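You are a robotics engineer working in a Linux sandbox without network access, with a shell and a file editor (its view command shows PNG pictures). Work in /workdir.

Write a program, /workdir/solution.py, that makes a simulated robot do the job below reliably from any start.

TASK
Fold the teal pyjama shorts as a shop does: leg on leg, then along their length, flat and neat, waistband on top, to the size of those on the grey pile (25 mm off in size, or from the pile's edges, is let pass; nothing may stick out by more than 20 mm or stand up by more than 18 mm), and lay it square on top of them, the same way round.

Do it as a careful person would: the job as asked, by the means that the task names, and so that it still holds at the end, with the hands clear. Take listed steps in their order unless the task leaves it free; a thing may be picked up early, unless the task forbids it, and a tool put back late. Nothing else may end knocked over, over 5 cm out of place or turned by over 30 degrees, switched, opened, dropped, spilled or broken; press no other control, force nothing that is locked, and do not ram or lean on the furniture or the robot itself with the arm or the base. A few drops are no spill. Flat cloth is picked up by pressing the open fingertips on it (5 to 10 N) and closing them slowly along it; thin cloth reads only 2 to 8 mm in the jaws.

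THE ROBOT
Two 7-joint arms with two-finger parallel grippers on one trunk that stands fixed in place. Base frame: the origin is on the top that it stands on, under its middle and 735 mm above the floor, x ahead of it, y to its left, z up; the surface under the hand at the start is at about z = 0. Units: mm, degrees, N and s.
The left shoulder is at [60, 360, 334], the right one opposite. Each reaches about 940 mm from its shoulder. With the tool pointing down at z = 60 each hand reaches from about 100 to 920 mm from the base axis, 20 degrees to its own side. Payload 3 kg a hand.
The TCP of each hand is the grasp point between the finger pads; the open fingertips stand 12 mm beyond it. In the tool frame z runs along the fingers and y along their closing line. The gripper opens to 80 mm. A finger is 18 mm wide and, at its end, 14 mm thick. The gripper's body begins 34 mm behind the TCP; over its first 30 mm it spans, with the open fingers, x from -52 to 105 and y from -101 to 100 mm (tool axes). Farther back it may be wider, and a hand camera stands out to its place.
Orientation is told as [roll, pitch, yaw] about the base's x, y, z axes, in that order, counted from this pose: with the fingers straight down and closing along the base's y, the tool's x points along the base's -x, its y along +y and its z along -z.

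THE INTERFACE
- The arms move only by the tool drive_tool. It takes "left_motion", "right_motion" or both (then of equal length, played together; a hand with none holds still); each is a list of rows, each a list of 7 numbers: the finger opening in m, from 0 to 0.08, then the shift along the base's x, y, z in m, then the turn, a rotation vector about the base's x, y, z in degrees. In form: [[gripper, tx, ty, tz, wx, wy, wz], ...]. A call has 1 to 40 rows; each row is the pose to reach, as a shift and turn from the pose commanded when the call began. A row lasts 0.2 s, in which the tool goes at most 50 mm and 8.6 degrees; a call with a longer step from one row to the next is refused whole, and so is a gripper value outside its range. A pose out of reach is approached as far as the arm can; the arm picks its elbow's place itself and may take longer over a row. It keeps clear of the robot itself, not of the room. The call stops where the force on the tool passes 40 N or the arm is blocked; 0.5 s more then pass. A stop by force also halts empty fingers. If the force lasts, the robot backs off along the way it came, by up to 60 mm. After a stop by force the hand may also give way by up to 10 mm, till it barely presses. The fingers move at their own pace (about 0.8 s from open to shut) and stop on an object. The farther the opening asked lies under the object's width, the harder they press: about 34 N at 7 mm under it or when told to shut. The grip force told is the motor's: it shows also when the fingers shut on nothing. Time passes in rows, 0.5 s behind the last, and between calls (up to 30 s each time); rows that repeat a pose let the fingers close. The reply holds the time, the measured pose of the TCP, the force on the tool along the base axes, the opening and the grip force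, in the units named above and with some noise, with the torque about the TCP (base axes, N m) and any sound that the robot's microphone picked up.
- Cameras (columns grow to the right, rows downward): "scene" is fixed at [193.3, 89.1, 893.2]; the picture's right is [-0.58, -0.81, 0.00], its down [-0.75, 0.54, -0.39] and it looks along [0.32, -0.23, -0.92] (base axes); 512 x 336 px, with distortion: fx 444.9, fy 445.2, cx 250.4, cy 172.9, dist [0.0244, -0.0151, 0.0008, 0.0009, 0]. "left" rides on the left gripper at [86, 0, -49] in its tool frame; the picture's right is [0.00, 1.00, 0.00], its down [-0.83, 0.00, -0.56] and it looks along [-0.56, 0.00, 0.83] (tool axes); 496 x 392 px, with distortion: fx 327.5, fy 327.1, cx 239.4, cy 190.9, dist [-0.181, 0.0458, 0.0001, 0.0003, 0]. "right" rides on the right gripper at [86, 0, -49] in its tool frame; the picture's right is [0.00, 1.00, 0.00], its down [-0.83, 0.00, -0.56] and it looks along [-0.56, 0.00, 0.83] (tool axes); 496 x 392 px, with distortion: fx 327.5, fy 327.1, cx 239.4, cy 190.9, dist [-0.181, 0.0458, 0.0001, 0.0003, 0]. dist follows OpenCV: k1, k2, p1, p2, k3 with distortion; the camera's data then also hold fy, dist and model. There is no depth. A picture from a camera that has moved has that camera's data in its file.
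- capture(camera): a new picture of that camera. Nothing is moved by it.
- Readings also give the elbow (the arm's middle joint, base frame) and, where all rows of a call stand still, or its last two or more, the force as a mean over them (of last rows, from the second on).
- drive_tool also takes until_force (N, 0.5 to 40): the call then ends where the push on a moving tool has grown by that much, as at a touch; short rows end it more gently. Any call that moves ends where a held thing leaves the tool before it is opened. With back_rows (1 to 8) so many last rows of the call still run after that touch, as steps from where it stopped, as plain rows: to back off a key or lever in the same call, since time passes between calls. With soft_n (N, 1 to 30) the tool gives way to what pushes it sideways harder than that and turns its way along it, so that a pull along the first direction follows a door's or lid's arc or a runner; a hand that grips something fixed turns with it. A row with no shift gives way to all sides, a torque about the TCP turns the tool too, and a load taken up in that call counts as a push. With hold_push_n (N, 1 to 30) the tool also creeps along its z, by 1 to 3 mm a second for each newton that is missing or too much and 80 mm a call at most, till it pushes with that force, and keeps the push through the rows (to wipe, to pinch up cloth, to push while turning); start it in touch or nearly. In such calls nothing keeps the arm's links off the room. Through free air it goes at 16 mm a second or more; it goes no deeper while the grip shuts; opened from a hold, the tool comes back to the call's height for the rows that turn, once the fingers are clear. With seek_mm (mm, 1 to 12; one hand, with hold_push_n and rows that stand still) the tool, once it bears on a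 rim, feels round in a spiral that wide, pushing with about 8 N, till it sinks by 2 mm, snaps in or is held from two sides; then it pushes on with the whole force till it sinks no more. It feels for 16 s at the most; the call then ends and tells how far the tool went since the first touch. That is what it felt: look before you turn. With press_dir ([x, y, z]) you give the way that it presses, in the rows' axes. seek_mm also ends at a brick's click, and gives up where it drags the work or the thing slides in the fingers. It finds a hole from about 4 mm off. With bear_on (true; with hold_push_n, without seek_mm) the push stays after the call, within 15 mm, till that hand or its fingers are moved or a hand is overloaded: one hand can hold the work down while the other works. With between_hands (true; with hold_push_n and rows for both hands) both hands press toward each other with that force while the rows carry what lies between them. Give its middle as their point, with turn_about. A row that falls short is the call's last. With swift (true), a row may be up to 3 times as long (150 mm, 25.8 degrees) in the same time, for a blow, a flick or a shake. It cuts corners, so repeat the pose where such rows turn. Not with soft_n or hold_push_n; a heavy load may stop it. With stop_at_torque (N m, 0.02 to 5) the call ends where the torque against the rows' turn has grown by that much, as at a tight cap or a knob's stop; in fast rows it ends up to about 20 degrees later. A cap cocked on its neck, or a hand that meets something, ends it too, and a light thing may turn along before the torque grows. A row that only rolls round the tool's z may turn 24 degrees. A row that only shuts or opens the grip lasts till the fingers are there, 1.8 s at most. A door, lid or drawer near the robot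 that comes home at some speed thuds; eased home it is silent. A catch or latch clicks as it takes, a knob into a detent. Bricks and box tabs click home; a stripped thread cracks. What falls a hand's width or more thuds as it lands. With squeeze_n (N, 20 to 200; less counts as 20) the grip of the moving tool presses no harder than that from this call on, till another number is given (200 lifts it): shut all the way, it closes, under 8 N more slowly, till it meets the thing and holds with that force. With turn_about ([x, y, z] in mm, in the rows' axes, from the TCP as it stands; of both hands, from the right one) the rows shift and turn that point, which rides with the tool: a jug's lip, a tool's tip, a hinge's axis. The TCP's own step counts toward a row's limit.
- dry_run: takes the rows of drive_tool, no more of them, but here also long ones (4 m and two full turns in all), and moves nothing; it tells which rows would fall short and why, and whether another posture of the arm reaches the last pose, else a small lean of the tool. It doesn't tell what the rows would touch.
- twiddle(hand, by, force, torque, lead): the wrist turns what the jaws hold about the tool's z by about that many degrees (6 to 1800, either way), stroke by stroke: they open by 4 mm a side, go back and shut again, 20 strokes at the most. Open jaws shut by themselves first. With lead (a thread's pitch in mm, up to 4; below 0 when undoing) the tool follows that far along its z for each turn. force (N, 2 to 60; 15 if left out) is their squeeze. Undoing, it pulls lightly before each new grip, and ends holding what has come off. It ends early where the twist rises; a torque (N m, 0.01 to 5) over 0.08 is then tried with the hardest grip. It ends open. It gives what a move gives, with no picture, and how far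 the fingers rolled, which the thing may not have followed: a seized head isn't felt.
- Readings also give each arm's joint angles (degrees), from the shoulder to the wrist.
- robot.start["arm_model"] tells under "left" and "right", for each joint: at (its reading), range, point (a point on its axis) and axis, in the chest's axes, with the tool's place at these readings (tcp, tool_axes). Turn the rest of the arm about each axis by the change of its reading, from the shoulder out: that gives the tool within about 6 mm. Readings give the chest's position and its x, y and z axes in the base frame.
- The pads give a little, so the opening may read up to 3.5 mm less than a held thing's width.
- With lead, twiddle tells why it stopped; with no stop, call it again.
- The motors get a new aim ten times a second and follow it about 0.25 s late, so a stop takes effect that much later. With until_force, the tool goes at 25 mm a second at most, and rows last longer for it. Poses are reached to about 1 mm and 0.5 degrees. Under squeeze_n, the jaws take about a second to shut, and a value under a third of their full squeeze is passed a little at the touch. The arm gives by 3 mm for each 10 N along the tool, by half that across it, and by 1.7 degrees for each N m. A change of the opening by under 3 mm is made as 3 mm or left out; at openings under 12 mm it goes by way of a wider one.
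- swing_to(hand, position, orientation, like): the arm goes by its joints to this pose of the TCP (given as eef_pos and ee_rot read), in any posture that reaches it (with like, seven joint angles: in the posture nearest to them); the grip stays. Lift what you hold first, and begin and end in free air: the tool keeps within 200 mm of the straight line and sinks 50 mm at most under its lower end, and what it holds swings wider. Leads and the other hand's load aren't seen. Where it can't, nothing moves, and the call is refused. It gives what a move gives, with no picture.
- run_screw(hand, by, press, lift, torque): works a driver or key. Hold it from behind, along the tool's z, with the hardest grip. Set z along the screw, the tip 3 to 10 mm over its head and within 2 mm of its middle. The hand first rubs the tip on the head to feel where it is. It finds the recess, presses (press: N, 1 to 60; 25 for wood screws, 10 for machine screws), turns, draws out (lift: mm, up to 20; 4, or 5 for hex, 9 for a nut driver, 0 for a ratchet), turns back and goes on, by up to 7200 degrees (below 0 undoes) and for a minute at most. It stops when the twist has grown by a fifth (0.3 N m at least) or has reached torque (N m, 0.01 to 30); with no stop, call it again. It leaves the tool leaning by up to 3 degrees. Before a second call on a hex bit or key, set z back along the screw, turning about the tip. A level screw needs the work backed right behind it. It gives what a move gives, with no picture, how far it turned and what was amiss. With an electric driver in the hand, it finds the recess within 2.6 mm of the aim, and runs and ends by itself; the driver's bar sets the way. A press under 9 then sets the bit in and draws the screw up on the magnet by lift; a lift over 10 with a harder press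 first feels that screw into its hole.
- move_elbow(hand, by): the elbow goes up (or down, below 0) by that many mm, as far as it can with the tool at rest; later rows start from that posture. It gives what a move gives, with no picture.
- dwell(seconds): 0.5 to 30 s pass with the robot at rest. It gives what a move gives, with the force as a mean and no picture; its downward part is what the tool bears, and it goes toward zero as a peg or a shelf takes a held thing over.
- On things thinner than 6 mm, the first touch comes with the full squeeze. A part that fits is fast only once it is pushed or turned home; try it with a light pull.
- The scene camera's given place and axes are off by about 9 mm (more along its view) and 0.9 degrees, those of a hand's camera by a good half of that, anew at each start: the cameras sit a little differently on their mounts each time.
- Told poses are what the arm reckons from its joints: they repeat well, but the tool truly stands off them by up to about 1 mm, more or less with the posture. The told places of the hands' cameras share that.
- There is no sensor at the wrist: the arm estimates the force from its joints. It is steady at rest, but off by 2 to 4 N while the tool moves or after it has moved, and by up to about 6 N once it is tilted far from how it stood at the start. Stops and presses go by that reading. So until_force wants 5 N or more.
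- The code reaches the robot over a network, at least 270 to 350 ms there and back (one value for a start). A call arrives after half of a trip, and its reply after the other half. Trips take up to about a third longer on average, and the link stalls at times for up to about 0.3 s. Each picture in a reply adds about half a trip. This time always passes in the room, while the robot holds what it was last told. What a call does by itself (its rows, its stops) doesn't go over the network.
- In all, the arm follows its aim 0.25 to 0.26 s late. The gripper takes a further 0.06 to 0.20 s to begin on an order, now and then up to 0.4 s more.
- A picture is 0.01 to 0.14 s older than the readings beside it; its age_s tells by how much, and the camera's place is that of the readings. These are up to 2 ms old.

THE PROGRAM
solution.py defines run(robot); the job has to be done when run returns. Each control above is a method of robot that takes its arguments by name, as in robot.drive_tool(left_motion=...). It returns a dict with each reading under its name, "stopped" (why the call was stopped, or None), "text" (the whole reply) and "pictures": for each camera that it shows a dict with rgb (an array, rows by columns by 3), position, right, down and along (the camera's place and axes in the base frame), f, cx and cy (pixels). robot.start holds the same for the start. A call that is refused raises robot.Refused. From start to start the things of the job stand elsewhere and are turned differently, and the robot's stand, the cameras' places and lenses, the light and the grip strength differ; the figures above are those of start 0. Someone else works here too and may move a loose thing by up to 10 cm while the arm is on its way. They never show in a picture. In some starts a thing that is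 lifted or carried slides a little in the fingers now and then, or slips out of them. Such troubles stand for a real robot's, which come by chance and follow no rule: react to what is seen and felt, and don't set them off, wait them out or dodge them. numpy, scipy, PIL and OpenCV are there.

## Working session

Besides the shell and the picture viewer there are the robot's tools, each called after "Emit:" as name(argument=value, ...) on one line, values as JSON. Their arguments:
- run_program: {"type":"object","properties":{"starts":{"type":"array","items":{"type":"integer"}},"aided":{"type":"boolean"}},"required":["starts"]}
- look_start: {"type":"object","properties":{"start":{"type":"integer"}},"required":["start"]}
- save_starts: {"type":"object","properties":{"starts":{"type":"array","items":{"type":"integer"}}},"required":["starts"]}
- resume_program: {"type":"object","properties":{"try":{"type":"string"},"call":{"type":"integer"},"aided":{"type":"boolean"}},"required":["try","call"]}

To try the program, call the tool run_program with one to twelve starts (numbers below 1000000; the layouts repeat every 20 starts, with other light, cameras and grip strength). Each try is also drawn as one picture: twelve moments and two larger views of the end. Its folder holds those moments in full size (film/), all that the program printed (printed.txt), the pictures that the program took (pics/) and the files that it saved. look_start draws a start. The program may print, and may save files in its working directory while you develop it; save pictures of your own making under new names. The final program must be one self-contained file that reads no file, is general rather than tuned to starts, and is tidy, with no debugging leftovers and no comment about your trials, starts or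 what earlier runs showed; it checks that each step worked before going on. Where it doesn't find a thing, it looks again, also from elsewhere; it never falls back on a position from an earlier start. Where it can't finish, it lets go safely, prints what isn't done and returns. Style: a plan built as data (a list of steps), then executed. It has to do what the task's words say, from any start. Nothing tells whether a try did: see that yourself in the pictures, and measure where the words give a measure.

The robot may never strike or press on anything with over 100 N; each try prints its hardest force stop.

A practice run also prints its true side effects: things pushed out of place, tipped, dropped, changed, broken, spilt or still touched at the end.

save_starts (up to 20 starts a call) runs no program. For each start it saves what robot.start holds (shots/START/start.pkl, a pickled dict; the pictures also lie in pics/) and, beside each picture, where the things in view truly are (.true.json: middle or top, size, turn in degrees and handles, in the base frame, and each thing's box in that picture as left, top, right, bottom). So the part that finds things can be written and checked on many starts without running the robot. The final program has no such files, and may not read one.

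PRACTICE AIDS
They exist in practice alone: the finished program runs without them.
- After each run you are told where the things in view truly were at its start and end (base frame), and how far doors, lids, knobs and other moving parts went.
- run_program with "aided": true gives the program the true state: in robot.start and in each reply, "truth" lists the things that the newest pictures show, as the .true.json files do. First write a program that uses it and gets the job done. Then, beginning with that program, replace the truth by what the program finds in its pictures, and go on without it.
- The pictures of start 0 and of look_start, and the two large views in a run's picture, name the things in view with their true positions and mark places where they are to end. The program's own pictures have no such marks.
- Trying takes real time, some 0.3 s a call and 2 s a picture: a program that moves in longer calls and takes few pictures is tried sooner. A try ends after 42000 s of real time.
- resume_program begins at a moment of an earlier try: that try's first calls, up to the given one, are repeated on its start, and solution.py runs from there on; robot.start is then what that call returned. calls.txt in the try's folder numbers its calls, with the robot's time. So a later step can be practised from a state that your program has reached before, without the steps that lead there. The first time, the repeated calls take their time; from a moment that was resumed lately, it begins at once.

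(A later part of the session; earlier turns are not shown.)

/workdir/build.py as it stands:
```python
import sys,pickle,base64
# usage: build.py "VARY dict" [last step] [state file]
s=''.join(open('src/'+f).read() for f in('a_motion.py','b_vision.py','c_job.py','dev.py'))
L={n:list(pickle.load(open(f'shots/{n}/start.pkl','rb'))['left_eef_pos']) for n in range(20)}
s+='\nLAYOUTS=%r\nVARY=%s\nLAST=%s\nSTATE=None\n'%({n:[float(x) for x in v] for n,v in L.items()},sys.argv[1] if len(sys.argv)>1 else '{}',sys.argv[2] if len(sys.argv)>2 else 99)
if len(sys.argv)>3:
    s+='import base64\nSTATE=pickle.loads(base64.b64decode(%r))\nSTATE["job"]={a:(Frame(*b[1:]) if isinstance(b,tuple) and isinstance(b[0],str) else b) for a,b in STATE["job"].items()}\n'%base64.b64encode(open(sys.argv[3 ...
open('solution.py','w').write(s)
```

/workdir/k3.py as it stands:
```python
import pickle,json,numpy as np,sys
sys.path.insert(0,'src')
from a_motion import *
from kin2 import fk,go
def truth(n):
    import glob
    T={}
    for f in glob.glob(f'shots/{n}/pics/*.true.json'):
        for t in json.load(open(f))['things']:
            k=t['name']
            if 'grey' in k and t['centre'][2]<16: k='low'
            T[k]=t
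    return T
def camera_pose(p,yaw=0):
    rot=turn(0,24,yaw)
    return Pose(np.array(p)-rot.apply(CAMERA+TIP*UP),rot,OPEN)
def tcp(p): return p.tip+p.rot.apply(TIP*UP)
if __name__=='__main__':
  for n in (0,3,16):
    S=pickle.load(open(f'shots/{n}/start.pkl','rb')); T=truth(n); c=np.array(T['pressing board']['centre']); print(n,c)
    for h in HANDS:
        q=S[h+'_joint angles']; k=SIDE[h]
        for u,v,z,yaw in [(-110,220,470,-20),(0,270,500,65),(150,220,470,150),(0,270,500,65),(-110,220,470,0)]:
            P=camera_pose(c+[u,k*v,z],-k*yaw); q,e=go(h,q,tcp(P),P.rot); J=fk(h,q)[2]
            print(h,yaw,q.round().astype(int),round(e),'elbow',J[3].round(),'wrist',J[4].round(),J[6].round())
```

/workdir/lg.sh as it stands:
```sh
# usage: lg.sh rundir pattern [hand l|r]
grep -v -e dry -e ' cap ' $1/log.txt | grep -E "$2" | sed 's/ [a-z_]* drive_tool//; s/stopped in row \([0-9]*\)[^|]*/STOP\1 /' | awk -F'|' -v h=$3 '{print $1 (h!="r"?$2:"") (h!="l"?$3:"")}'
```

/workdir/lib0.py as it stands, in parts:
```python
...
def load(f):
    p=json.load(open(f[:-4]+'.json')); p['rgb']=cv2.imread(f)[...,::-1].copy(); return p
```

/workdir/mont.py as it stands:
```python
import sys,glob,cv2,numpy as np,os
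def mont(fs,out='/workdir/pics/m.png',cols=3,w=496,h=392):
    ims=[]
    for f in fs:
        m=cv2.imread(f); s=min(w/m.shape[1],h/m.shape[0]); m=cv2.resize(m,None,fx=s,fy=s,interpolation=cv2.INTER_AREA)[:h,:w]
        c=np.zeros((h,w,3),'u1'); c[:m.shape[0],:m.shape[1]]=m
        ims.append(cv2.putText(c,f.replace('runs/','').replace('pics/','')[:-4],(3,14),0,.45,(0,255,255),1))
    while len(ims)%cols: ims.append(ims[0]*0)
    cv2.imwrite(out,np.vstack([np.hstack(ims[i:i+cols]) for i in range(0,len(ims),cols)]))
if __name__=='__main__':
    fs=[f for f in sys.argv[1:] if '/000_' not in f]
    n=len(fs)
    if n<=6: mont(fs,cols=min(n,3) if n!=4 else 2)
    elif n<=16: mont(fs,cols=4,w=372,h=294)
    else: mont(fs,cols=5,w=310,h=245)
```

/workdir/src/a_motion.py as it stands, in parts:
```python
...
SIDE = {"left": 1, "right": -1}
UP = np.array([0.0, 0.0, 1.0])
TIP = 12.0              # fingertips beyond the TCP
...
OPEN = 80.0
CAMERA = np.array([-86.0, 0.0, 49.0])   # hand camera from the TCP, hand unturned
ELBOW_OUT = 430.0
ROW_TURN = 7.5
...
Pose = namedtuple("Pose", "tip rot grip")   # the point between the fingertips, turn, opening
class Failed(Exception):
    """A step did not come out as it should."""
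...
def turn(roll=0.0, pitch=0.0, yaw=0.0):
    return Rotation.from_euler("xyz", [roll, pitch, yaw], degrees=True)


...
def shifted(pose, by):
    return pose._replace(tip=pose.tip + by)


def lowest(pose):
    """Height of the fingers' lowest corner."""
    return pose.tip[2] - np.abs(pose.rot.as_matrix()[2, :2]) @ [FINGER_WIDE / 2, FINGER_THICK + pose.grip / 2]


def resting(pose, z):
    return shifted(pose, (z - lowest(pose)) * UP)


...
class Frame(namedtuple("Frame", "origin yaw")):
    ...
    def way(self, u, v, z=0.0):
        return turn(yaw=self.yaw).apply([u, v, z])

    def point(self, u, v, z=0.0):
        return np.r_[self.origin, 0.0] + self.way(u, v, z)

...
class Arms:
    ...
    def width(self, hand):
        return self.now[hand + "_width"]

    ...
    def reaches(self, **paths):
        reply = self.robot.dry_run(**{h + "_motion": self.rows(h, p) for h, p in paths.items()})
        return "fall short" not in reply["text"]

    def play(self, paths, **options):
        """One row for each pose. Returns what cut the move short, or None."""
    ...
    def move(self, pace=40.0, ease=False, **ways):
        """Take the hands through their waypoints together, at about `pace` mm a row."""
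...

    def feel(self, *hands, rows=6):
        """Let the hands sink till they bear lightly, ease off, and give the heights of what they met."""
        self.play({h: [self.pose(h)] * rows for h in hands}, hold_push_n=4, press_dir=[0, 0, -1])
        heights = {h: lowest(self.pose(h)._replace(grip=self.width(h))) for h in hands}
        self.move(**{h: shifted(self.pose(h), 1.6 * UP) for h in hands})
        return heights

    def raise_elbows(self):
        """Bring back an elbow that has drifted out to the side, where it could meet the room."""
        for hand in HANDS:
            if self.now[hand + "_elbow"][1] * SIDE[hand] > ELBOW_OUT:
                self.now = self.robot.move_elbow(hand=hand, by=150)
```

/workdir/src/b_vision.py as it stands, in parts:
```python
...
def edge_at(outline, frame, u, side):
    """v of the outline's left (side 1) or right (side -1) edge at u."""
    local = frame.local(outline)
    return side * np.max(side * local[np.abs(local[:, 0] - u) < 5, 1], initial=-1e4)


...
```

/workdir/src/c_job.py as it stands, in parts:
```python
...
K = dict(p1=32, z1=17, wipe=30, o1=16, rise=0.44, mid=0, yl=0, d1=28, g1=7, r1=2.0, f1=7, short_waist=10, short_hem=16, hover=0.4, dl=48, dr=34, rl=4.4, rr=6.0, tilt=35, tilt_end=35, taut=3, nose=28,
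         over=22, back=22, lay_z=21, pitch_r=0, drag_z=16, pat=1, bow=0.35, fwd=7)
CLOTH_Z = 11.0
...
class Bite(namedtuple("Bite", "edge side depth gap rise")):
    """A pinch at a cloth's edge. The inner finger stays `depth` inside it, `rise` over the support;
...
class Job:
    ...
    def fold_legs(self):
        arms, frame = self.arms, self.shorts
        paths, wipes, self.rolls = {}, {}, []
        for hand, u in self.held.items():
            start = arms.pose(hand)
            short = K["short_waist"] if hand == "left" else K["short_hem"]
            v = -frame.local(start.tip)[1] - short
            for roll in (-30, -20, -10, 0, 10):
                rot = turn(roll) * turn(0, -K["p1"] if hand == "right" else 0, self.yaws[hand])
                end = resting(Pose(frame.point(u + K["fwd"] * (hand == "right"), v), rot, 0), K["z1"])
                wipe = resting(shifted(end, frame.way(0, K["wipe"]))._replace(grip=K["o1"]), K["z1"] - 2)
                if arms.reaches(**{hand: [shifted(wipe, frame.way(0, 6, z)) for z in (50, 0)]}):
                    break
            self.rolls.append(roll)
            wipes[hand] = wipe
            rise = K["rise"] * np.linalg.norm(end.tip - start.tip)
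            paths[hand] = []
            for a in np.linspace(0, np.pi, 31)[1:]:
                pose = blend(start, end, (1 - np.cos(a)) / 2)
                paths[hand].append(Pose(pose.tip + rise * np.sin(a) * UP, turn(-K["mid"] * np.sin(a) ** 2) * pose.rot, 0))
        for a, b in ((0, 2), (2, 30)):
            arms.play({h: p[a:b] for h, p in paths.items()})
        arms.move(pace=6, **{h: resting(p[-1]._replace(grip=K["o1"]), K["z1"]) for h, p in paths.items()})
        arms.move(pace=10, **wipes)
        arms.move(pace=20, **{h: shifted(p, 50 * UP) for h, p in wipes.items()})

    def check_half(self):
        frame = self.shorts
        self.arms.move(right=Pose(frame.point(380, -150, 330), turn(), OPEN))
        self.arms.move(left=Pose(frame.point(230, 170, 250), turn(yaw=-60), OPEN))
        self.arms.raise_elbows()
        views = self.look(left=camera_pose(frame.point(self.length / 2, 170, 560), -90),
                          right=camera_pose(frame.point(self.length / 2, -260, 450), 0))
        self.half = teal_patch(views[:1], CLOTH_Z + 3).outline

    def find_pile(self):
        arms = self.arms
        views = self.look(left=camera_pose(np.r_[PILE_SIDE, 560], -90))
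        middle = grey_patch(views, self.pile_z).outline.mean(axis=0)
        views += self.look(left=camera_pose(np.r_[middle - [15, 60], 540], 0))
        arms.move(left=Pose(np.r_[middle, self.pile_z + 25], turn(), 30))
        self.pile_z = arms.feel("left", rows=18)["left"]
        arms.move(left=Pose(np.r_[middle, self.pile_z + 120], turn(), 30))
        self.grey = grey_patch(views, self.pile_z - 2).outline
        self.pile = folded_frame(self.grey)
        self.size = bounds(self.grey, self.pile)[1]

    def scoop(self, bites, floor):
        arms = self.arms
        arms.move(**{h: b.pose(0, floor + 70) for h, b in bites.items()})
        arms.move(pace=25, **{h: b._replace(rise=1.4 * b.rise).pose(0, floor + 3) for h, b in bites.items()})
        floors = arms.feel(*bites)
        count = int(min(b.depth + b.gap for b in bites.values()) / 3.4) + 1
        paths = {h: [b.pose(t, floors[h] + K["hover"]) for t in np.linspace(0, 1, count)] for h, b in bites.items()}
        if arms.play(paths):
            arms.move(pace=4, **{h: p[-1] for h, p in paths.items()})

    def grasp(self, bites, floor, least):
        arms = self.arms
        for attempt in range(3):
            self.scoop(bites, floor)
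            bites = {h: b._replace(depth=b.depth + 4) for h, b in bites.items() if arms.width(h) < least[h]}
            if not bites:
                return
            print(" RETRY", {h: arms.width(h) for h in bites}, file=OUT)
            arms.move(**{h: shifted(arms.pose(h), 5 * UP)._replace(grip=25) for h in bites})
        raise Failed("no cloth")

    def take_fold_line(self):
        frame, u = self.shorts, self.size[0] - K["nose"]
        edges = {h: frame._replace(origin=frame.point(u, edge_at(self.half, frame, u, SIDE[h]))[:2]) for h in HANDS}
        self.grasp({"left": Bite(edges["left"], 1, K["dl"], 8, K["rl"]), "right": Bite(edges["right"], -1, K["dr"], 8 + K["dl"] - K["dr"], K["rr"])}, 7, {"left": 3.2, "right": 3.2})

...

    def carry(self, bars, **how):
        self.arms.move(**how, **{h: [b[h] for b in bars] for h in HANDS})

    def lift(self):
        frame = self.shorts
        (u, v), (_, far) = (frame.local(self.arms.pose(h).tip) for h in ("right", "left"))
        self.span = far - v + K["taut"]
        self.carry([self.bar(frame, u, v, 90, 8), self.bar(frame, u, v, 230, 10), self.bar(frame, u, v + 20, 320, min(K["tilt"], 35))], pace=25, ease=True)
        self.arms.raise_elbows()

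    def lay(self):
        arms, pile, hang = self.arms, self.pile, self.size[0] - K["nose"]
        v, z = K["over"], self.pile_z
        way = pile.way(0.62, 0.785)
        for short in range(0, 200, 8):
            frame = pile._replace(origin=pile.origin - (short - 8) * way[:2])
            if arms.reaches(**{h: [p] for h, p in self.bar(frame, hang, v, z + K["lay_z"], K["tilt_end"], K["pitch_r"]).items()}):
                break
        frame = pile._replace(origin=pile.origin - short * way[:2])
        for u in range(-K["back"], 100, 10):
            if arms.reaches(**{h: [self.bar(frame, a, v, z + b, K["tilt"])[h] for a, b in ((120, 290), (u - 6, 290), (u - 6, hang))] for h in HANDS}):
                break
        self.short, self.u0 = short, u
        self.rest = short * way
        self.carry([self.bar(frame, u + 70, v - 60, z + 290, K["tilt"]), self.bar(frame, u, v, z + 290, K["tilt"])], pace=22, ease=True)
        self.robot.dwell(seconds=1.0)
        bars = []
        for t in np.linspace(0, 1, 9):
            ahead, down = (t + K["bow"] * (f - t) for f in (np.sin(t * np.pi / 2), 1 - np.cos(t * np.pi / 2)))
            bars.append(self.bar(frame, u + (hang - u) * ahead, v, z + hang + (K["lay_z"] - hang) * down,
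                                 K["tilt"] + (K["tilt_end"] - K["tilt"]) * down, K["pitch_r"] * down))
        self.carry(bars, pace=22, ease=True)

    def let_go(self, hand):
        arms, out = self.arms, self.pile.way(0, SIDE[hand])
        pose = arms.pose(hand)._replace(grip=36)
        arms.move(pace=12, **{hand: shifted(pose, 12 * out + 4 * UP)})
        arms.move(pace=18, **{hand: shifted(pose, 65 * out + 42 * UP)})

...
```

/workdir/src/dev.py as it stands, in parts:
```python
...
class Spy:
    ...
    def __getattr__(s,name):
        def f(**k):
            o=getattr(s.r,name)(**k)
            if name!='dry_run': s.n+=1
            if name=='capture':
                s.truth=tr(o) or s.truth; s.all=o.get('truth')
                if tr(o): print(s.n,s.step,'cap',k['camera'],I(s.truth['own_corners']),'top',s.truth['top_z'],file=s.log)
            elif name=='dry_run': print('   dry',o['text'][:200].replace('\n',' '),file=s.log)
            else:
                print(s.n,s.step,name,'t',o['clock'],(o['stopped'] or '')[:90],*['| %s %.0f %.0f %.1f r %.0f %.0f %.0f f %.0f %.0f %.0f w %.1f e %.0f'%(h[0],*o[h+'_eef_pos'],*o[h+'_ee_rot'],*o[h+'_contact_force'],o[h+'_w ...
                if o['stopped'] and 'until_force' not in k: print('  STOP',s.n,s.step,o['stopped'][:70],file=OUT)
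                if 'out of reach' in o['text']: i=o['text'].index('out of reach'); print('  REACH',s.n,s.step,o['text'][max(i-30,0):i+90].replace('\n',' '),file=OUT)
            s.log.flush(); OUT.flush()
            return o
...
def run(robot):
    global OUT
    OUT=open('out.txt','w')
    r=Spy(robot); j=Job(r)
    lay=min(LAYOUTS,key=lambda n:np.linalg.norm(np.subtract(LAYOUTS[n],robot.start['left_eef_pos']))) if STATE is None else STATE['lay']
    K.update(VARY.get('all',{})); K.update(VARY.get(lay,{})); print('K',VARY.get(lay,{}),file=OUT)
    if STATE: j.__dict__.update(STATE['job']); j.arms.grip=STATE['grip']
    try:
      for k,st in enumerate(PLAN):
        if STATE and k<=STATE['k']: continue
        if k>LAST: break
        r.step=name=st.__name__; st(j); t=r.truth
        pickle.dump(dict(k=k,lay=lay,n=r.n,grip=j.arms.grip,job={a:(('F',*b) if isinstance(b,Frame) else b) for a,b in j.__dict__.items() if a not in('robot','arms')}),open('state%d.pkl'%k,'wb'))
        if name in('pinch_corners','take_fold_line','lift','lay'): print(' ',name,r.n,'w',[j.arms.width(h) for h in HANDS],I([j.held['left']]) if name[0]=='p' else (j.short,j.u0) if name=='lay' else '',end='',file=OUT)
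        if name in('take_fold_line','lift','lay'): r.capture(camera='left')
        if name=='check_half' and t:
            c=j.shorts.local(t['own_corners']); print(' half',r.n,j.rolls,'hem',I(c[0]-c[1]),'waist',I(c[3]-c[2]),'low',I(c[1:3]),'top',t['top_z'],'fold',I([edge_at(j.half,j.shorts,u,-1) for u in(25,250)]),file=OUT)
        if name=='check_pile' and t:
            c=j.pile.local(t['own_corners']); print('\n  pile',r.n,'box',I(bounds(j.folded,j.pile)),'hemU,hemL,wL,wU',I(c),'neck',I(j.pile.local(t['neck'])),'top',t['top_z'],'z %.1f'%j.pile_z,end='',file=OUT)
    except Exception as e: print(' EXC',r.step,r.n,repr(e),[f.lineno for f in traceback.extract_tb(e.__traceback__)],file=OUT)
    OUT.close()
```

```bash
cd /workdir && for f in e5 e6 e7 e8; do echo "== $f"; cat $f.py | cut -c1-220; done | head -120
```

```text
== e5
def run(robot):
    b=Bot(robot); xf=490; yl,yr=218.5,-54.3
    b.go(right=([450,-250,300],None,80))
    scoop(b,{'left':([xf,yl],[0,-1],64,14,3.3,12,0)},force=7,segs=5,rate=3.3,z0=10)
    b.go(step=25,**{h:(b.pos(h)+[0,0,70],None,0) for h in ['left']})
    b.cap('left')
== e6
def run(robot):
    b=Bot(robot); h='right'
    def f(tag): print(tag,b.s[h+'_eef_pos'][1:],b.s[h+'_ee_rot'][0],b.s[h+'_contact_force'],(b.s['stopped'] or '')[:18])
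    b.log=lambda t:None
    for a in [15,6,0,-10]:
      for mode in ['hold','pos']:
        r=lean([0,1],a)
        b.go(right=([480,-250,60],r,0)); b.go(step=20,right=([480,-250,25],r,0)); 
        b.s=robot.drive_tool(right_motion=[[0]*7]*10,hold_push_n=5,press_dir=[0,0,-1]); f(f'{a} {mode} touch')
        kw=dict(hold_push_n=5,press_dir=[0,0,-1]) if mode=='hold' else {}
        for j in range(2):
            b.s=robot.drive_tool(right_motion=[[0,0,0.003*i,0,0,0,0] for i in range(1,8)],**kw); f('   slide')
        b.go(right=(b.pos(h)+[0,0,30],r,0))
    b.go(right=([660,-400,150],rpy(0,0,0),50))
    for yaw,ln in [(0,0),(0,20),(-45,0),(-90,0),(-179,0),(-179,20)]:
        r=lean([-1,0],ln)*rpy(0,0,yaw)
        b.go(left=([330,-120,150],r,44)); print('yaw',yaw,ln,b.pos('left'),b.s['left_joint angles'])
        for y in [-230,-290,-370,-430]:
            P=[[330,y,100],[330,y,22]]+[[x,y,22] for x in range(320,120,-10)]
            o=robot.dry_run(left_motion=[[0.044,*((np.array(p)-b.pos('left'))/1000).tolist(),0,0,0] for p in P])
            print('  ',y,o['text'][:110])
    print(o)
== e7
def run(robot):
    b=Bot(robot); xf=490; yl,yr=218.5,-54.3
    b.pinch({'left':([xf,yl-25],[1,0],40,40,rpy(0,0,-90),36),'right':([xf,yr+20],[1,0],40,40,rpy(0,0,90),38)},force=8,drag=1)
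    b.cap('left'); b.cap('right')
    b.go(step=25,**{h:(b.pos(h)+[0,0,100],None,0) for h in SIDES})
    b.cap('left'); b.cap('right'); b.cap('scene')
== e8
def run(robot):
    b=Bot(robot); xf=492; yl,yr=218,-54.3
    b.go(left=([xf,yl+30,150],rpy(0,0,0),60),right=([xf,yr-30,150],rpy(0,0,0),60))
    scoop(b,{'left':([xf,yl],[0,-1],48,10,4.4,0),'right':([xf,yr],[0,1],34,12,6,0)})
    b.cap('left'); b.cap('right')
    W=np.linalg.norm((tip(b,'left')-tip(b,'right'))[:2])+3; M=(tip(b,'left')+tip(b,'right'))/2
    def bar(m,yaw=0,tilt=35,g=0,w=W):
        Y=rpy(0,0,yaw)
        return {h:at(np.array(m)+Y.apply([0,k*w/2,0]),Y*rpy(-k*tilt,0,0),g) for h,k in zip(SIDES,(1,-1))}
    b.go(step=25,**bar(M+[0,0,100]))
    b.cap('left'); b.cap('right')
    b.go(step=30,**bar([M[0]-60,M[1]-30,320]))
    b.cap('left'); b.cap('right'); b.cap('scene')
    b.go(step=30,**bar([300,0,310]))
    b.go(step=20,**bar([340,0,270]))
    b.go(step=25,**bar([480,0,165]))
    b.cap('left'); b.cap('right')
    b.go(step=25,**bar([620,0,28]))
    b.cap('left'); b.cap('right')
    b.go(n=3,**bar([620,0,32],g=36,w=W+25))
    b.go(n=4,**bar([620,0,70],g=36,w=W+130))
    b.go(left=([400,420,250],rpy(0,0,0),80),right=([500,0,350],rpy(0,22,0),80))
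    b.cap('right')
    b.go(right=([480,-260,60],rpy(0,0,90)*rpy(0,-20,0),80))
    b.cap('right'); b.cap('scene')
```

```bash
cd /workdir && python3 mont.py runs/025_start10/pics/040_left.png runs/025_start10/pics/041_right.png runs/025_start10/pics/046_left.png runs/025_start10/pics/067_left.png runs/025_start10/pics/070_left.png runs/025_start16/pics/041_left.png
```

```text
(no output)
```

View /workdir/pics/m.png

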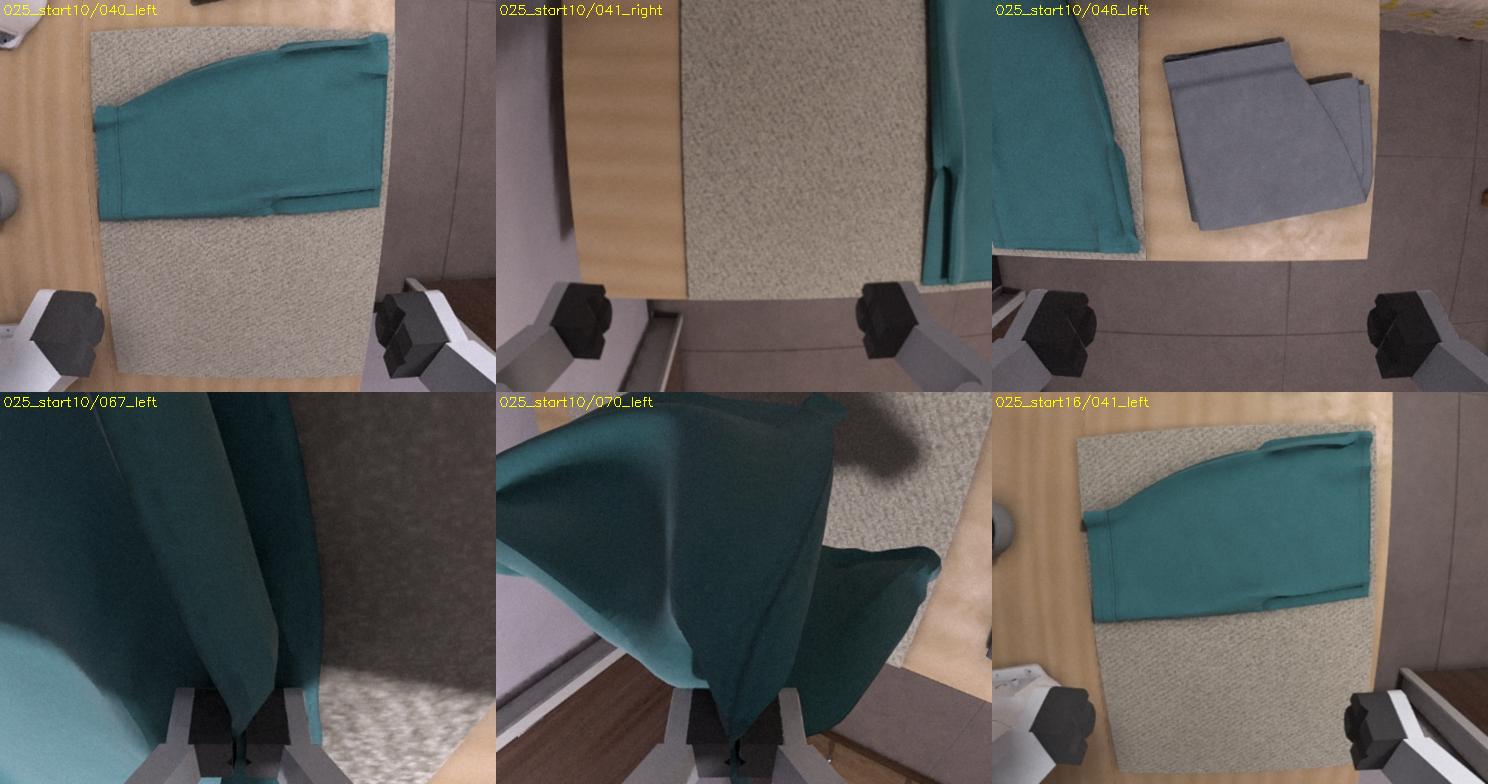

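```bash
cd /workdir && awk '{printf "%s:%s ", $1, $4}' runs/025_start10/calls.txt | sed 's/drive_tool/d/g; s/capture/c/g'; echo; awk '{printf "%s:%s ", $1, $4}' runs/025_start16/calls.txt | sed 's/drive_tool/d/g; s/capture/c/g'; echo; sh lg.sh runs/025_start10 'pinch|take_fold|find_pile' | cut -c1-170
```

```text
1:d 2:c 3:c 4:d 5:c 6:c 7:d 8:c 9:c 10:d 11:dry_run 12:d 13:d 14:d 15:d 16:d 17:d 18:dry_run 19:dry_run 20:dry_run 21:dry_run 22:dry_run 23:dry_run 24:d 25:d 26:d 27:d 28:d 29:d 30:d 31:d 32:c 33:c 34:d 35:c 36:d 37:c 38:d 39:d 40:d 41:d 42:d 43:d 44:d 45:d 46:d 47:d 48:d 49:d 50:d 51:d 52:d 53:c 54:d 55:c 56:dry_run 57:dry_run 58:dry_run 59:dry_run 60:dry_run 61:dry_run 62:dry_run 63:dry_run 64:dry_run 65:dry_run 66:dry_run 67:d 68:dwell 69:d 
1:d 2:c 3:c 4:d 5:c 6:c 7:d 8:c 9:c 10:d 11:dry_run 12:dry_run 13:d 14:d 15:d 16:d 17:d 18:d 19:dry_run 20:dry_run 21:dry_run 22:dry_run 23:dry_run 24:dry_run 25:d 26:d 27:d 28:d 29:d 30:d 31:d 32:d 33:c 34:c 35:d 36:c 37:d 38:c 39:d 40:d 41:d 42:d 43:d 44:d 45:d 46:d 47:d 48:d 49:d 50:d 51:d 52:d 53:d 54:d 55:d 56:d 57:d 58:d 59:d 60:d 61:c 62:d 63:move_elbow 64:c 65:dry_run 66:dry_run 67:d 68:dwell 69:d 70:c 71:d 72:d 73:d 74:d 75:d 76:d 77:d 78:c 
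10 t 17.0   l 368 -108 271.8 r 0 -0 -90 f 1 0 -0 w 79.9 e 270  r 626 -329 341.8 r 0 0 60 f -2 0 2 w 79.9 e -351
11 t 20.6   l 368 -109 272.2 r 4 0 -0 f 0 -0 -1 w 79.9 e 261  r 626 -329 341.8 r 0 0 60 f -2 0 2 w 79.9 e -351
12 t 23.3   l 252 -235 91.0 r 4 0 -1 f 1 0 0 w 35.3 e 137  r 662 -354 90.2 r 2 0 -0 f -2 -0 -1 w 34.9 e -312
13 t 24.8   l 252 -235 24.8 r 6 0 -0 f -0 -0 1 w 35.3 e 110  r 662 -353 24.0 r 3 -0 -0 f -2 -0 -2 w 34.9 e -313
14 t 26.8   l 252 -236 22.4 r 6 0 -0 f -1 2 5 w 34.9 e 109  r 662 -353 20.9 r 3 0 -0 f -3 -0 5 w 34.9 e -313
15 t 27.9   l 252 -236 22.5 r 6 0 -0 f -1 -0 1 w 35.3 e 109  r 662 -353 21.1 r 3 -0 -0 f -2 0 1 w 34.9 e -313
16 t 36.1   l 253 -222 25.2 r 9 -0 -0 f 0 -3 4 w 4.3 e 112  r 662 -340 23.6 r 5 -0 -0 f -4 -3 8 w 6.5 e -314
27 t 66.3   l 489 432 479.8 r -0 24 -90 f -0 -1 -1 w 79.6 e 437  r 526 -308 370.3 r 0 24 0 f -2 1 -0 w 79.6 e -352
29 t 70.5   l 557 428 460.5 r 0 24 0 f -1 1 1 w 79.6 e 357  r 526 -308 370.3 r 0 24 0 f -2 0 -1 w 79.6 e -352
31 t 74.2   l 512 489 67.3 r 0 0 -0 f -1 0 0 w 29.5 e 350  r 526 -308 370.4 r 0 24 0 f -1 2 -1 w 79.6 e -352
32 t 78.7   l 512 489 49.2 r 0 0 -0 f 0 0 1 w 29.5 e 351  r 526 -308 370.3 r 0 24 0 f -1 2 -1 w 79.6 e -352
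33 t 79.8   l 512 489 50.6 r 0 0 -0 f -1 0 0 w 29.5 e 351  r 526 -308 370.3 r 0 24 0 f -1 2 -1 w 79.6 e -352
34 t 81.2   l 512 489 169.9 r 0 0 -0 f 0 -1 -1 w 29.5 e 376  r 526 -308 370.2 r 0 24 0 f -1 0 1 w 79.6 e -352
35 t 84.6   l 475 226 90.8 r -6 0 0 f -0 0 1 w 32.8 e 298  r 474 -27 92.9 r 7 0 -0 f -2 -1 -0 w 33.5 e -240
36 t 86.1   l 475 227 25.9 r -8 -0 -0 f -1 -1 2 w 32.8 e 276  r 475 -27 26.6 r 10 -0 0 f -3 -2 1 w 33.5 e -225
37 t 87.9 STOP5  l 475 227 25.4 r -8 -0 -0 f -1 0 2 w 32.8 e 276  r 474 -27 24.5 r 10 -0 0 f -1 0 -0 w 33.5 e -224
38 t 88.9   l 474 227 27.0 r -8 -0 -0 f -2 -0 1 w 32.8 e 276  r 474 -27 26.0 r 10 -0 0 f -2 -1 1 w 33.5 e -225
39 t 92.9   l 475 213 24.8 r -10 0 -0 f -0 0 2 w 2.5 e 280  r 475 -14 25.3 r 14 -0 -0 f -1 -3 4 w 4.0 e -236
40 t 94.5   l 475 213 29.4 r -10 0 -0 f 1 -0 0 w 25.6 e 280  r 475 -14 25.3 r 14 -0 -0 f -1 -2 4 w 4.0 e -236
41 t 95.8   l 475 224 91.8 r -5 0 -0 f 0 0 -0 w 37.8 e 297  r 475 -14 25.3 r 14 -0 -0 f 0 -4 3 w 4.0 e -236
42 t 97.3   l 475 224 25.8 r -7 -0 0 f 0 -0 1 w 37.8 e 277  r 475 -14 25.3 r 14 -0 -0 f -1 -3 3 w 4.0 e -236
43 t 99.4   l 474 224 23.2 r -7 -0 0 f -1 0 4 w 37.8 e 276  r 475 -14 25.3 r 14 -0 -0 f -1 -3 3 w 4.0 e -236
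44 t 100.4   l 474 224 24.3 r -7 -0 0 f 0 0 0 w 37.8 e 276  r 475 -14 25.3 r 14 -0 -0 f -1 -3 3 w 4.0 e -236
45 t 103.9   l 477 210 25.9 r -11 -0 -0 f 2 1 8 w 3.2 e 285  r 475 -14 25.3 r 14 -0 -0 f -1 -3 3 w 4.0 e -236
```

```bash
cd /workdir && grep -n -A22 '^def scoop' base.py | cut -c1-200 | tail -26; cat mock.py | cut -c1-180 | head -60
```

```text
71:def scoop(s,spec,z0=7,hover=0.4,segs=2,pics=False):
72-    # spec: hand -> (edge xy, inward dir, depth, gap, rise, yaw)
73-    Z={h:z0 for h in spec}
74-    def pose(h,t,up,extra=0):
75-        e,n,d,gap,rise,yaw=spec[h]; n=np.array(n,float); n/=np.linalg.norm(n)
76-        w=(d+gap)*(1-t); ww=max(w,5); a=np.arcsin((rise+extra)/(14+max(w,10)))
77-        c,sn=np.cos(a),np.sin(a)
78-        return at(np.r_[np.array(e)+n*(d-ww/2*c),Z[h]+up+(14+ww/2)*sn],lean(n,np.degrees(a))*rpy(0,0,yaw),w)
79-    s.go(**{h:pose(h,0,55,2) for h in spec})
80-    s.go(step=25,**{h:pose(h,0,3,2) for h in spec})
81-    s.s=s.r.drive_tool(**{h+'_motion':[[float(s.g[h]/1000),0,0,0,0,0,0]]*6 for h in spec},hold_push_n=4,press_dir=[0,0,-1]); s.log('touch')
82-    for h in spec:
83-        w=s.s[h+'_width']; Z[h]=min((s.pos(h)+s.rot(h).apply([0,k*(14+w/2),-12]))[2] for k in(-1,1))
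84-    print('Z',Z)
85-    s.go(**{h:(s.pos(h)+[0,0,1.6],None,None) for h in spec})
86-    k=int(min(v[2]+v[3] for v in spec.values())/3.3/segs)
87-    for j in range(segs):
88-        s.play({h:[pose(h,t,hover) for t in np.linspace(j/segs,(j+1)/segs,k+1)] for h in spec},'scoop')
89-        print('   gap',[round(min((s.pos(h)+s.rot(h).apply([0,k*(14+s.s[h+'_width']/2),-12]))[2] for k in(-1,1))-Z[h],1) for h in spec])
90-        if pics:
91-            for h in spec: s.cap(h)
92-    if s.s['stopped']: s.go(n=3,**{h:pose(h,1,hover) for h in spec})
93-def pat(b,h,pts,r,w,zup):
import glob,sys,pickle
exec(open('src/a_motion.py').read()+open('src/b_vision.py').read()+open('src/c_job.py').read())
from kin2 import fk,go
from k3 import truth
K.update(eval('dict(%s)'%(sys.argv[2] if len(sys.argv)>2 else '')))
class Mock:
    def __init__(s,n):
        s.start=pickle.load(open(f'shots/{n}/start.pkl','rb')); s.q={h:np.array(s.start[h+'_joint angles']) for h in HANDS}; s.w={h:80 for h in HANDS}; s.log=[]; s.t=0; s.start=s.r
    def reply(s,text=''):
        o=dict(stopped=None,text=text,clock=s.t)
        for h in HANDS:
            T,Rm,P,_=fk(h,s.q[h]); o[h+'_eef_pos']=T; o[h+'_ee_rot']=Rotation.from_matrix(Rm).as_euler('xyz',degrees=True); o[h+'_width']=max(s.w[h],5); o[h+'_joint angles']=s.q[h]
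        return o
    def drive_tool(s,dry=False,**k):
        bad=0
        for h in HANDS:
            if h+'_motion' not in k: continue
            T,Rm,_,_=fk(h,s.q[h]); q=s.q[h]; prev=np.zeros(7)
            for r in np.array(k[h+'_motion']):
                if not dry: assert np.linalg.norm(r[1:4]-prev[1:4])<.05 and (Rotation.from_rotvec(r[4:],degrees=True)*Rotation.from_rotvec(prev[4:],degrees=True).inv()).magnitude()
                prev=r; q,e=go(h,q,T+r[1:4]*1000,Rotation.from_rotvec(r[4:],degrees=True)*Rotation.from_matrix(Rm)); bad=max(bad,e)
                if not dry: s.log.append((h,q,e,fk(h,q)[2]))
            if not dry: s.q[h]=q; s.w[h]=r[0]*1000; n=len(k[h+'_motion'])
        if not dry: s.t+=n*.2+.85
        return s.reply('fall short' if bad>2 and dry else '')
    def dry_run(s,**k): return s.drive_tool(dry=True,**k)
    def move_elbow(s,**k): return s.reply()
    def dwell(s,**k): return s.reply()
def poly(F,pts):
    P=np.array([F.point(*p)[:2] for p in pts]); return np.concatenate([np.linspace(a,b,int(np.linalg.norm(a-b))+1) for a,b in zip(P,np.roll(P,-1,0))])
side=[(0,196),(45,198),(150,255),(250,283),(300,288),(310,300),(481,317),(481,35),(290,12),(287,0)]
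class Pt:
    def __init__(s,o): s.outline=o; s.found=s.whole=True; s.area=cv2.contourArea(o.astype('f4'))
ALL={}
for n in eval(sys.argv[1]):
    T=truth(n); F=Frame(np.array(T['teal pyjama shorts']['neck'][:2]),T['pressing board']['yaw']-90.)
    if 'folded grey shorts' not in T: continue
    g=T['folded grey shorts']; G=Frame(np.array(g['centre'][:2]),g['yaw']-90.); G=G._replace(origin=G.point(-139,-158)[:2])
    fo=poly(G,[(0,0),(278,0),(278,285),(75,315),(75,215),(45,198),(0,198)])
    r=Mock(n); j=Job(r); Job.view=lambda s,h:None; calibrate=lambda *a:None
    teal_patch=lambda v,z:Pt(poly(F,side+[(a,-b) for a,b in side[::-1]]) if z<12 else poly(F,side+[(0,0)]) if z<20 else fo); grey_patch=lambda v,z:Pt(fo)
    for k,st in enumerate(PLAN):
        r.log=[]; st(j); ALL.setdefault((k,st.__name__),[]).extend(r.log)
for (k,name),log in ALL.items():
    o=''
    for h in HANDS:
        L=[l for l in log if l[0]==h]
        if L:
            Q=np.array([l[1] for l in L]); rg=np.array([[-164,164],[-99,99],[-164,164],[6,174],[-164,164],[-33,179],[-209,119]]); m=np.minimum(Q-rg[:,0],rg[:,1]-Q).min(0)
            o+=' | %s err %.0f ey %.0f lim j%d %.0f j6 %.0f'%(h[0],max(l[2] for l in L),max(SIDE[h]*l[3][3,1] for l in L),m.argmin()+1,m.min(),Q[:,5].min())
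    print('%-14s'%name,o)
```

```bash
cd /workdir && grep dry runs/025_start10/log.txt | sed -n '2,4p;7,9p' | cut -c1-260; sh lg.sh runs/025_start10 'fold_legs' | cut -c1-170; sh lg.sh runs/025_start3 'fold_legs|check' | cut -c1-170
```

```text
   dry every row is in reach
   dry right hand would fall short: row 1, 2 (row 1: the arm would meet the other arm; short by 117.0 mm and 9.0 degrees; no clear posture reaches the last pose from here)
   dry right hand would fall short: row 1, 2 (row 1: the arm would meet the other arm; short by 92.0 mm and 6.0 degrees; no clear posture reaches the last pose from here)
   dry right hand would fall short: row 1, 2 (row 1: the arm would meet the other arm; short by 12.0 mm and 1.0 degrees; no clear posture reaches the last pose from here)
   dry right hand would fall short: row 1 (row 1: the arm is stretched; short by 79.0 mm and 2.0 degrees; no clear posture reaches the last pose from here)
   dry right hand would fall short: row 1 (row 1: the arm is stretched; short by 70.0 mm and 2.0 degrees; no clear posture reaches the last pose from here)
17 t 40.0   l 253 -217 52.3 r 8 -0 -0 f 1 -1 -1 w 3.6 e 126  r 662 -331 72.5 r 4 -0 -0 f -2 0 -1 w 1.8 e -310
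18 t 47.6   l 254 122 35.1 r -30 -0 0 f 3 -1 4 w 2.9 e 225  r 664 224 35.9 r 12 -32 -6 f -4 -3 3 w 1.8 e -105
19 t 49.6   l 253 120 38.7 r -30 0 -0 f 1 -0 1 w 16.2 e 230  r 665 223 33.7 r 12 -31 -6 f -2 -2 -1 w 16.6 e -105
20 t 51.8   l 253 151 35.8 r -30 0 -0 f -0 -3 1 w 16.2 e 238  r 665 253 33.7 r 12 -31 -7 f -2 -0 -1 w 15.5 e -106
21 t 53.3   l 254 151 86.8 r -30 0 -0 f -0 -2 0 w 16.2 e 331  r 665 253 83.1 r 12 -31 -6 f -2 -2 -2 w 15.5 e -103
17 t 38.9   l 202 -206 52.3 r 8 0 0 f 1 -1 -2 w 8.9 e 133  r 610 -316 72.6 r 5 -0 0 f -1 -0 -2 w 1.9 e -329
18 t 45.9   l 201 132 33.9 r -20 -0 0 f 2 1 3 w 8.9 e 237  r 608 238 35.5 r 12 -32 -6 f -2 -1 1 w 1.9 e -100
19 t 47.8   l 199 131 35.8 r -20 0 1 f 3 -1 2 w 16.5 e 240  r 609 237 34.4 r 12 -32 -6 f -0 -0 2 w 15.7 e -100
20 t 49.9   l 198 161 33.6 r -20 -0 1 f 1 -2 1 w 15.5 e 249  r 608 267 33.2 r 12 -31 -6 f 1 -2 1 w 15.8 e -96
21 t 51.3   l 200 162 83.2 r -20 0 0 f 2 0 -0 w 15.5 e 316  r 608 268 83.8 r 11 -32 -6 f 1 -0 1 w 15.7 e -99
22 t 55.0   l 200 162 83.2 r -20 -0 0 f 1 0 -0 w 15.5 e 316  r 556 -183 341.3 r 0 -0 0 f -2 2 -1 w 79.7 e -341
23 t 58.0   l 307 150 176.9 r -9 -4 -31 f -0 -1 0 w 51.5 e 371  r 557 -184 341.3 r 0 0 0 f -1 1 -0 w 79.7 e -341
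```

```bash
cd /workdir && python3 - <<'E'
import re
p='src/a_motion.py'; s=open(p).read()
i=s.index('    def feel('); j=s.index('    def raise_elbows')
s=s[:i]+'''    def travel(self, hand, pose):
        """Take a free hand to a pose high over the table, by a swing if its posture doesn't lead there."""
        if self.reaches(**{hand: [pose]}):
            return self.move(**{hand: pose})
        self.move(**{hand: shifted(self.pose(hand), 50 * UP)})
        angles = pose.rot.as_euler("xyz", degrees=True)
        bearing = np.degrees(np.arctan2(pose.tip[1] - SIDE[hand] * SHOULDER[1], pose.tip[0] - SHOULDER[0]))
        self.now = self.robot.swing_to(hand=hand, position=(pose.tip + pose.rot.apply(TIP * UP)).tolist(),
                                       orientation=angles.tolist(), like=[bearing, 10, 0, 115, 0, 55, bearing + SIDE[hand] * angles[2]])

    def feel(self, hand, reach):
        """Lower a hand slowly, by `reach` at most, and give the height of what it meets."""
        pose = self.pose(hand)
        if not self.play({hand: [shifted(pose, -down * UP) for down in np.arange(1.0, reach)]}, until_force=7):
            raise Failed(f"the {hand} hand finds nothing under it")
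        return lowest(self.pose(hand)._replace(grip=self.width(hand)))

'''+s[j:]
s=s.replace("ELBOW_OUT = 430.0","SHOULDER = (60.0, 360.0)\nELBOW_OUT = 430.0")
open(p,'w').write(s)
E
grep -h -B2 -A8 'def swing' runs/02[2-4]*/solution.py | head -24; python3 - <<'E'
import pickle
s=pickle.load(open('/workdir/shots/0/start.pkl','rb'))
for h in('left','right'):
    m=s['arm_model'][h]
    print(h,[ (j['range'],j['axis']) for j in (m['joints'] if 'joints' in m else [])][::6], list(m.keys()))
E
```

```text
left [] ['at', 'range', 'point', 'axis', 'slides', 'tcp', 'tool_axes']
right [] ['at', 'range', 'point', 'axis', 'slides', 'tcp', 'tool_axes']
```

```bash
cd /workdir && grep -h -B3 -A3 'swing_to' runs/0{19,20,21,22,23,24}*/solution.py | head -12 | cut -c1-200; python3 - <<'E'
import pickle
s=pickle.load(open('/workdir/shots/0/start.pkl','rb'))
for h in('left','right'):
    m=s['arm_model'][h]
    print(h,m['range'],m['axis'][0],m['axis'][6],m['at'])
E
```

```text
        bearing = -SIDE[hand] * np.degrees(np.arctan2(reach[1], reach[0]))
        angles = pose.rot.as_euler("xyz", degrees=True)
        like = [bearing, 10, 0, 115, 0, 55, bearing + SIDE[hand] * angles[2]]
        self.now = self.robot.swing_to(hand=hand, position=tcp.tolist(), orientation=angles.tolist(),
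                                       like=[float(a) for a in like])
        if self.now["stopped"]:
            raise Failed(self.now["stopped"])
--
        bearing = -SIDE[hand] * np.degrees(np.arctan2(reach[1], reach[0]))
        angles = pose.rot.as_euler("xyz", degrees=True)
        like = [bearing, 10, 0, 115, 0, 55, bearing + SIDE[hand] * angles[2]]
        self.now = self.robot.swing_to(hand=hand, position=tcp.tolist(), orientation=angles.tolist(),
left [[-164.0, 164.0], [-99.0, 99.0], [-164.0, 164.0], [6.0, 174.0], [-164.0, 164.0], [-33.0, 179.0], [-209.0, 119.0]] [0.0, 0.0, -1.0] [-0.0003, 0.0002, 1.0] [12.02, 17.09, 5.05, 104.27, -1.73, 58.7, 17.74]
right [[-164.0, 164.0], [-99.0, 99.0], [-164.0, 164.0], [6.0, 174.0], [-164.0, 164.0], [-33.0, 179.0], [-209.0, 119.0]] [0.0, 0.0, 1.0] [-0.0011, -0.0001, -1.0] [8.98, -12.6, 5.19, 130.38, 1.28, 62.23, 13.38]
```

```bash
cd /workdir && python3 - <<'E'
p='src/a_motion.py'; s=open(p).read()
s=s.replace("bearing = np.degrees(np.arctan2(pose.tip[1] - SIDE[hand] * SHOULDER[1], pose.tip[0] - SHOULDER[0]))","bearing = np.degrees(np.arctan2(SHOULDER[1] - SIDE[hand] * pose.tip[1], pose.tip[0] - SHOULDER[0]))\n        like = np.array([bearing, 10, 0, 115, 0, 55, bearing + SIDE[hand] * angles[2]])")
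s=s.replace("like=[bearing, 10, 0, 115, 0, 55, bearing + SIDE[hand] * angles[2]])","like=like.tolist())")
open(p,'w').write(s)
p='src/c_job.py'; s=open(p).read()
s=s.replace("pat=1, bow","mode='nip', no=60, ni=11, nr=8, nf=8, ndz=-10, np=30, ndu=10, pin=0, pat=1, bow")
s=s.replace("""                if arms.reaches(**{hand: [shifted(wipe, frame.way(0, 6, z)) for z in (50, 0)]}):
                    break
            self.rolls.append(roll)
            wipes[hand] = wipe
""","""                wipes[hand] = wipe
                if arms.reaches(**{h: [shifted(w, frame.way(0, 6, z)) for z in (50, 0)] for h, w in wipes.items()}):
                    break
            self.rolls.append(roll)
""")
s=s.replace("self.arms.move(left=Pose(frame.point(230, 170, 250), turn(yaw=-60), OPEN))","self.arms.travel(\"left\", Pose(frame.point(230, 170, 250), turn(yaw=-60), OPEN))")
s=s.replace("""        arms.move(left=Pose(np.r_[middle, self.pile_z + 25], turn(), 30))
        self.pile_z = arms.feel("left", rows=18)["left"]
""","""        arms.move(left=Pose(np.r_[middle, self.pile_z + 12], turn(), 30))
        self.pile_z = arms.feel("left", 35)
""")
i=s.index("    def scoop(");j=s.index("    def grasp(")
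s=s[:i]+'''    def scoop(self, bites, floor):
        arms = self.arms
        arms.move(**{h: b.pose(0, floor + 70) for h, b in bites.items()})
        arms.move(pace=25, **{h: b._replace(rise=b.rise + 2).pose(0, floor + 3) for h, b in bites.items()})
        floors = {h: arms.feel(h, 12) for h in bites}
        print(" fl", ",".join("%.1f" % f for f in floors.values()), end="", file=OUT)
        count = int(min(b.depth + b.gap for b in bites.values()) / 3.4) + 1
        paths = {h: [b.pose(t, floors[h] + K["hover"]) for t in np.linspace(0, 1, count)] for h, b in bites.items()}
        if arms.play(paths):
            arms.move(pace=4, **{h: p[-1] for h, p in paths.items()})

    def nip(self, edge):
        arms = self.arms
        pose = Pose(edge.point(0, -K["ni"]), turn(-K["nr"], 0, edge.yaw) * turn(yaw=-90), K["no"])
        arms.move(left=resting(pose, 80))
        self.robot.capture(camera="left")
        arms.move(pace=25, left=resting(pose, 14))
        print(" nip %.1f" % arms.feel("left", 14), end="", file=OUT)
        pose = arms.pose("left")
        grips = np.r_[[pose.grip] * 3, np.arange(pose.grip, 0, -3.5), 0]
        if arms.play({"left": [pose._replace(grip=g) for g in grips]}, hold_push_n=K["nf"], press_dir=[0, 0, -1]):
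            arms.move(pace=4, left=arms.pose("left")._replace(grip=0))

'''+s[j:]
i=s.index("        self.grasp({\"left\": Bite(edges");j=s.index("    def carry(")
s=s[:i]+'''        self.grasp({"right": Bite(edges["right"], -1, K["dr"], 12, K["rr"])}, 7, {"right": 2.2})
        if K["mode"] == "nip":
            u += K["ndu"]
            self.nip(frame._replace(origin=frame.point(u, edge_at(self.half, frame, u, 1))[:2]))
        else:
            self.grasp({"left": Bite(edges["left"], 1, K["dl"], 8, K["rl"])}, 7, {"left": 2.0})

    def bar(self, frame, u, v, z, tilt, laid=0):
        right = Pose(frame.point(u, v, z), turn(tilt, -K["pitch_r"] * laid, frame.yaw), 0)
        if K["mode"] == "nip":
            return {"right": right, "left": Pose(frame.point(u + K["ndu"] * laid, v + self.span, z + K["ndz"] * (1 - laid)),
                                                 turn(-K["nr"], K["np"] * laid, frame.yaw) * turn(yaw=-90), 0)}
        return {"right": right, "left": Pose(frame.point(u, v + self.span, z), turn(-tilt, 0, frame.yaw), 0)}

'''+s[j:]
s=s.replace('K["tilt_end"], K["pitch_r"])','K["tilt_end"], 1)').replace('K["pitch_r"] * down))','down))')
s=s.replace('''        self.carry([self.bar(frame, u, v, 90, 8), self.bar(frame, u, v, 230, 10),''','''        self.carry([self.bar(frame, u, v, 70, 8)], pace=15)
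        self.robot.capture(camera="left")
        self.carry([self.bar(frame, u, v, 230, 10),''')
s=s.replace('''        pose = arms.pose(hand)._replace(grip=36)
''','''        if hand == "left" and K["mode"] == "nip":
            pose = arms.pose(hand)._replace(grip=24)
            arms.move(pace=8, left=shifted(pose, 6 * UP))
            arms.move(pace=12, left=shifted(pose, self.pile.way(45, 0, 6)))
            return
        pose = arms.pose(hand)._replace(grip=36)
''')
open(p,'w').write(s)
p='src/dev.py'; s=open(p).read()
s=s.replace("if name!='dry_run': s.n+=1","s.n+=1")
s=s.replace("if name in('take_fold_line','lift','lay'): r.capture","if name in('lift','lay'): r.capture")
s=s.replace("print('  STOP',s.n,s.step,o['stopped'][:70],file=OUT)","print('  STOP',s.n,s.step,o['stopped'][15:52],end='',file=OUT)")
open(p,'w').write(s)
E
python3 build.py "{0:dict(),10:dict(no=76,ni=8),16:dict(no=50,ni=13,nr=12),3:dict(mode='pin',rl=3.2,dl=48),8:dict(mode='pin',rl=3.2,dl=38),1:dict(no=60,ni=6,nr=4)}" 9
```

```text
(no output)
```

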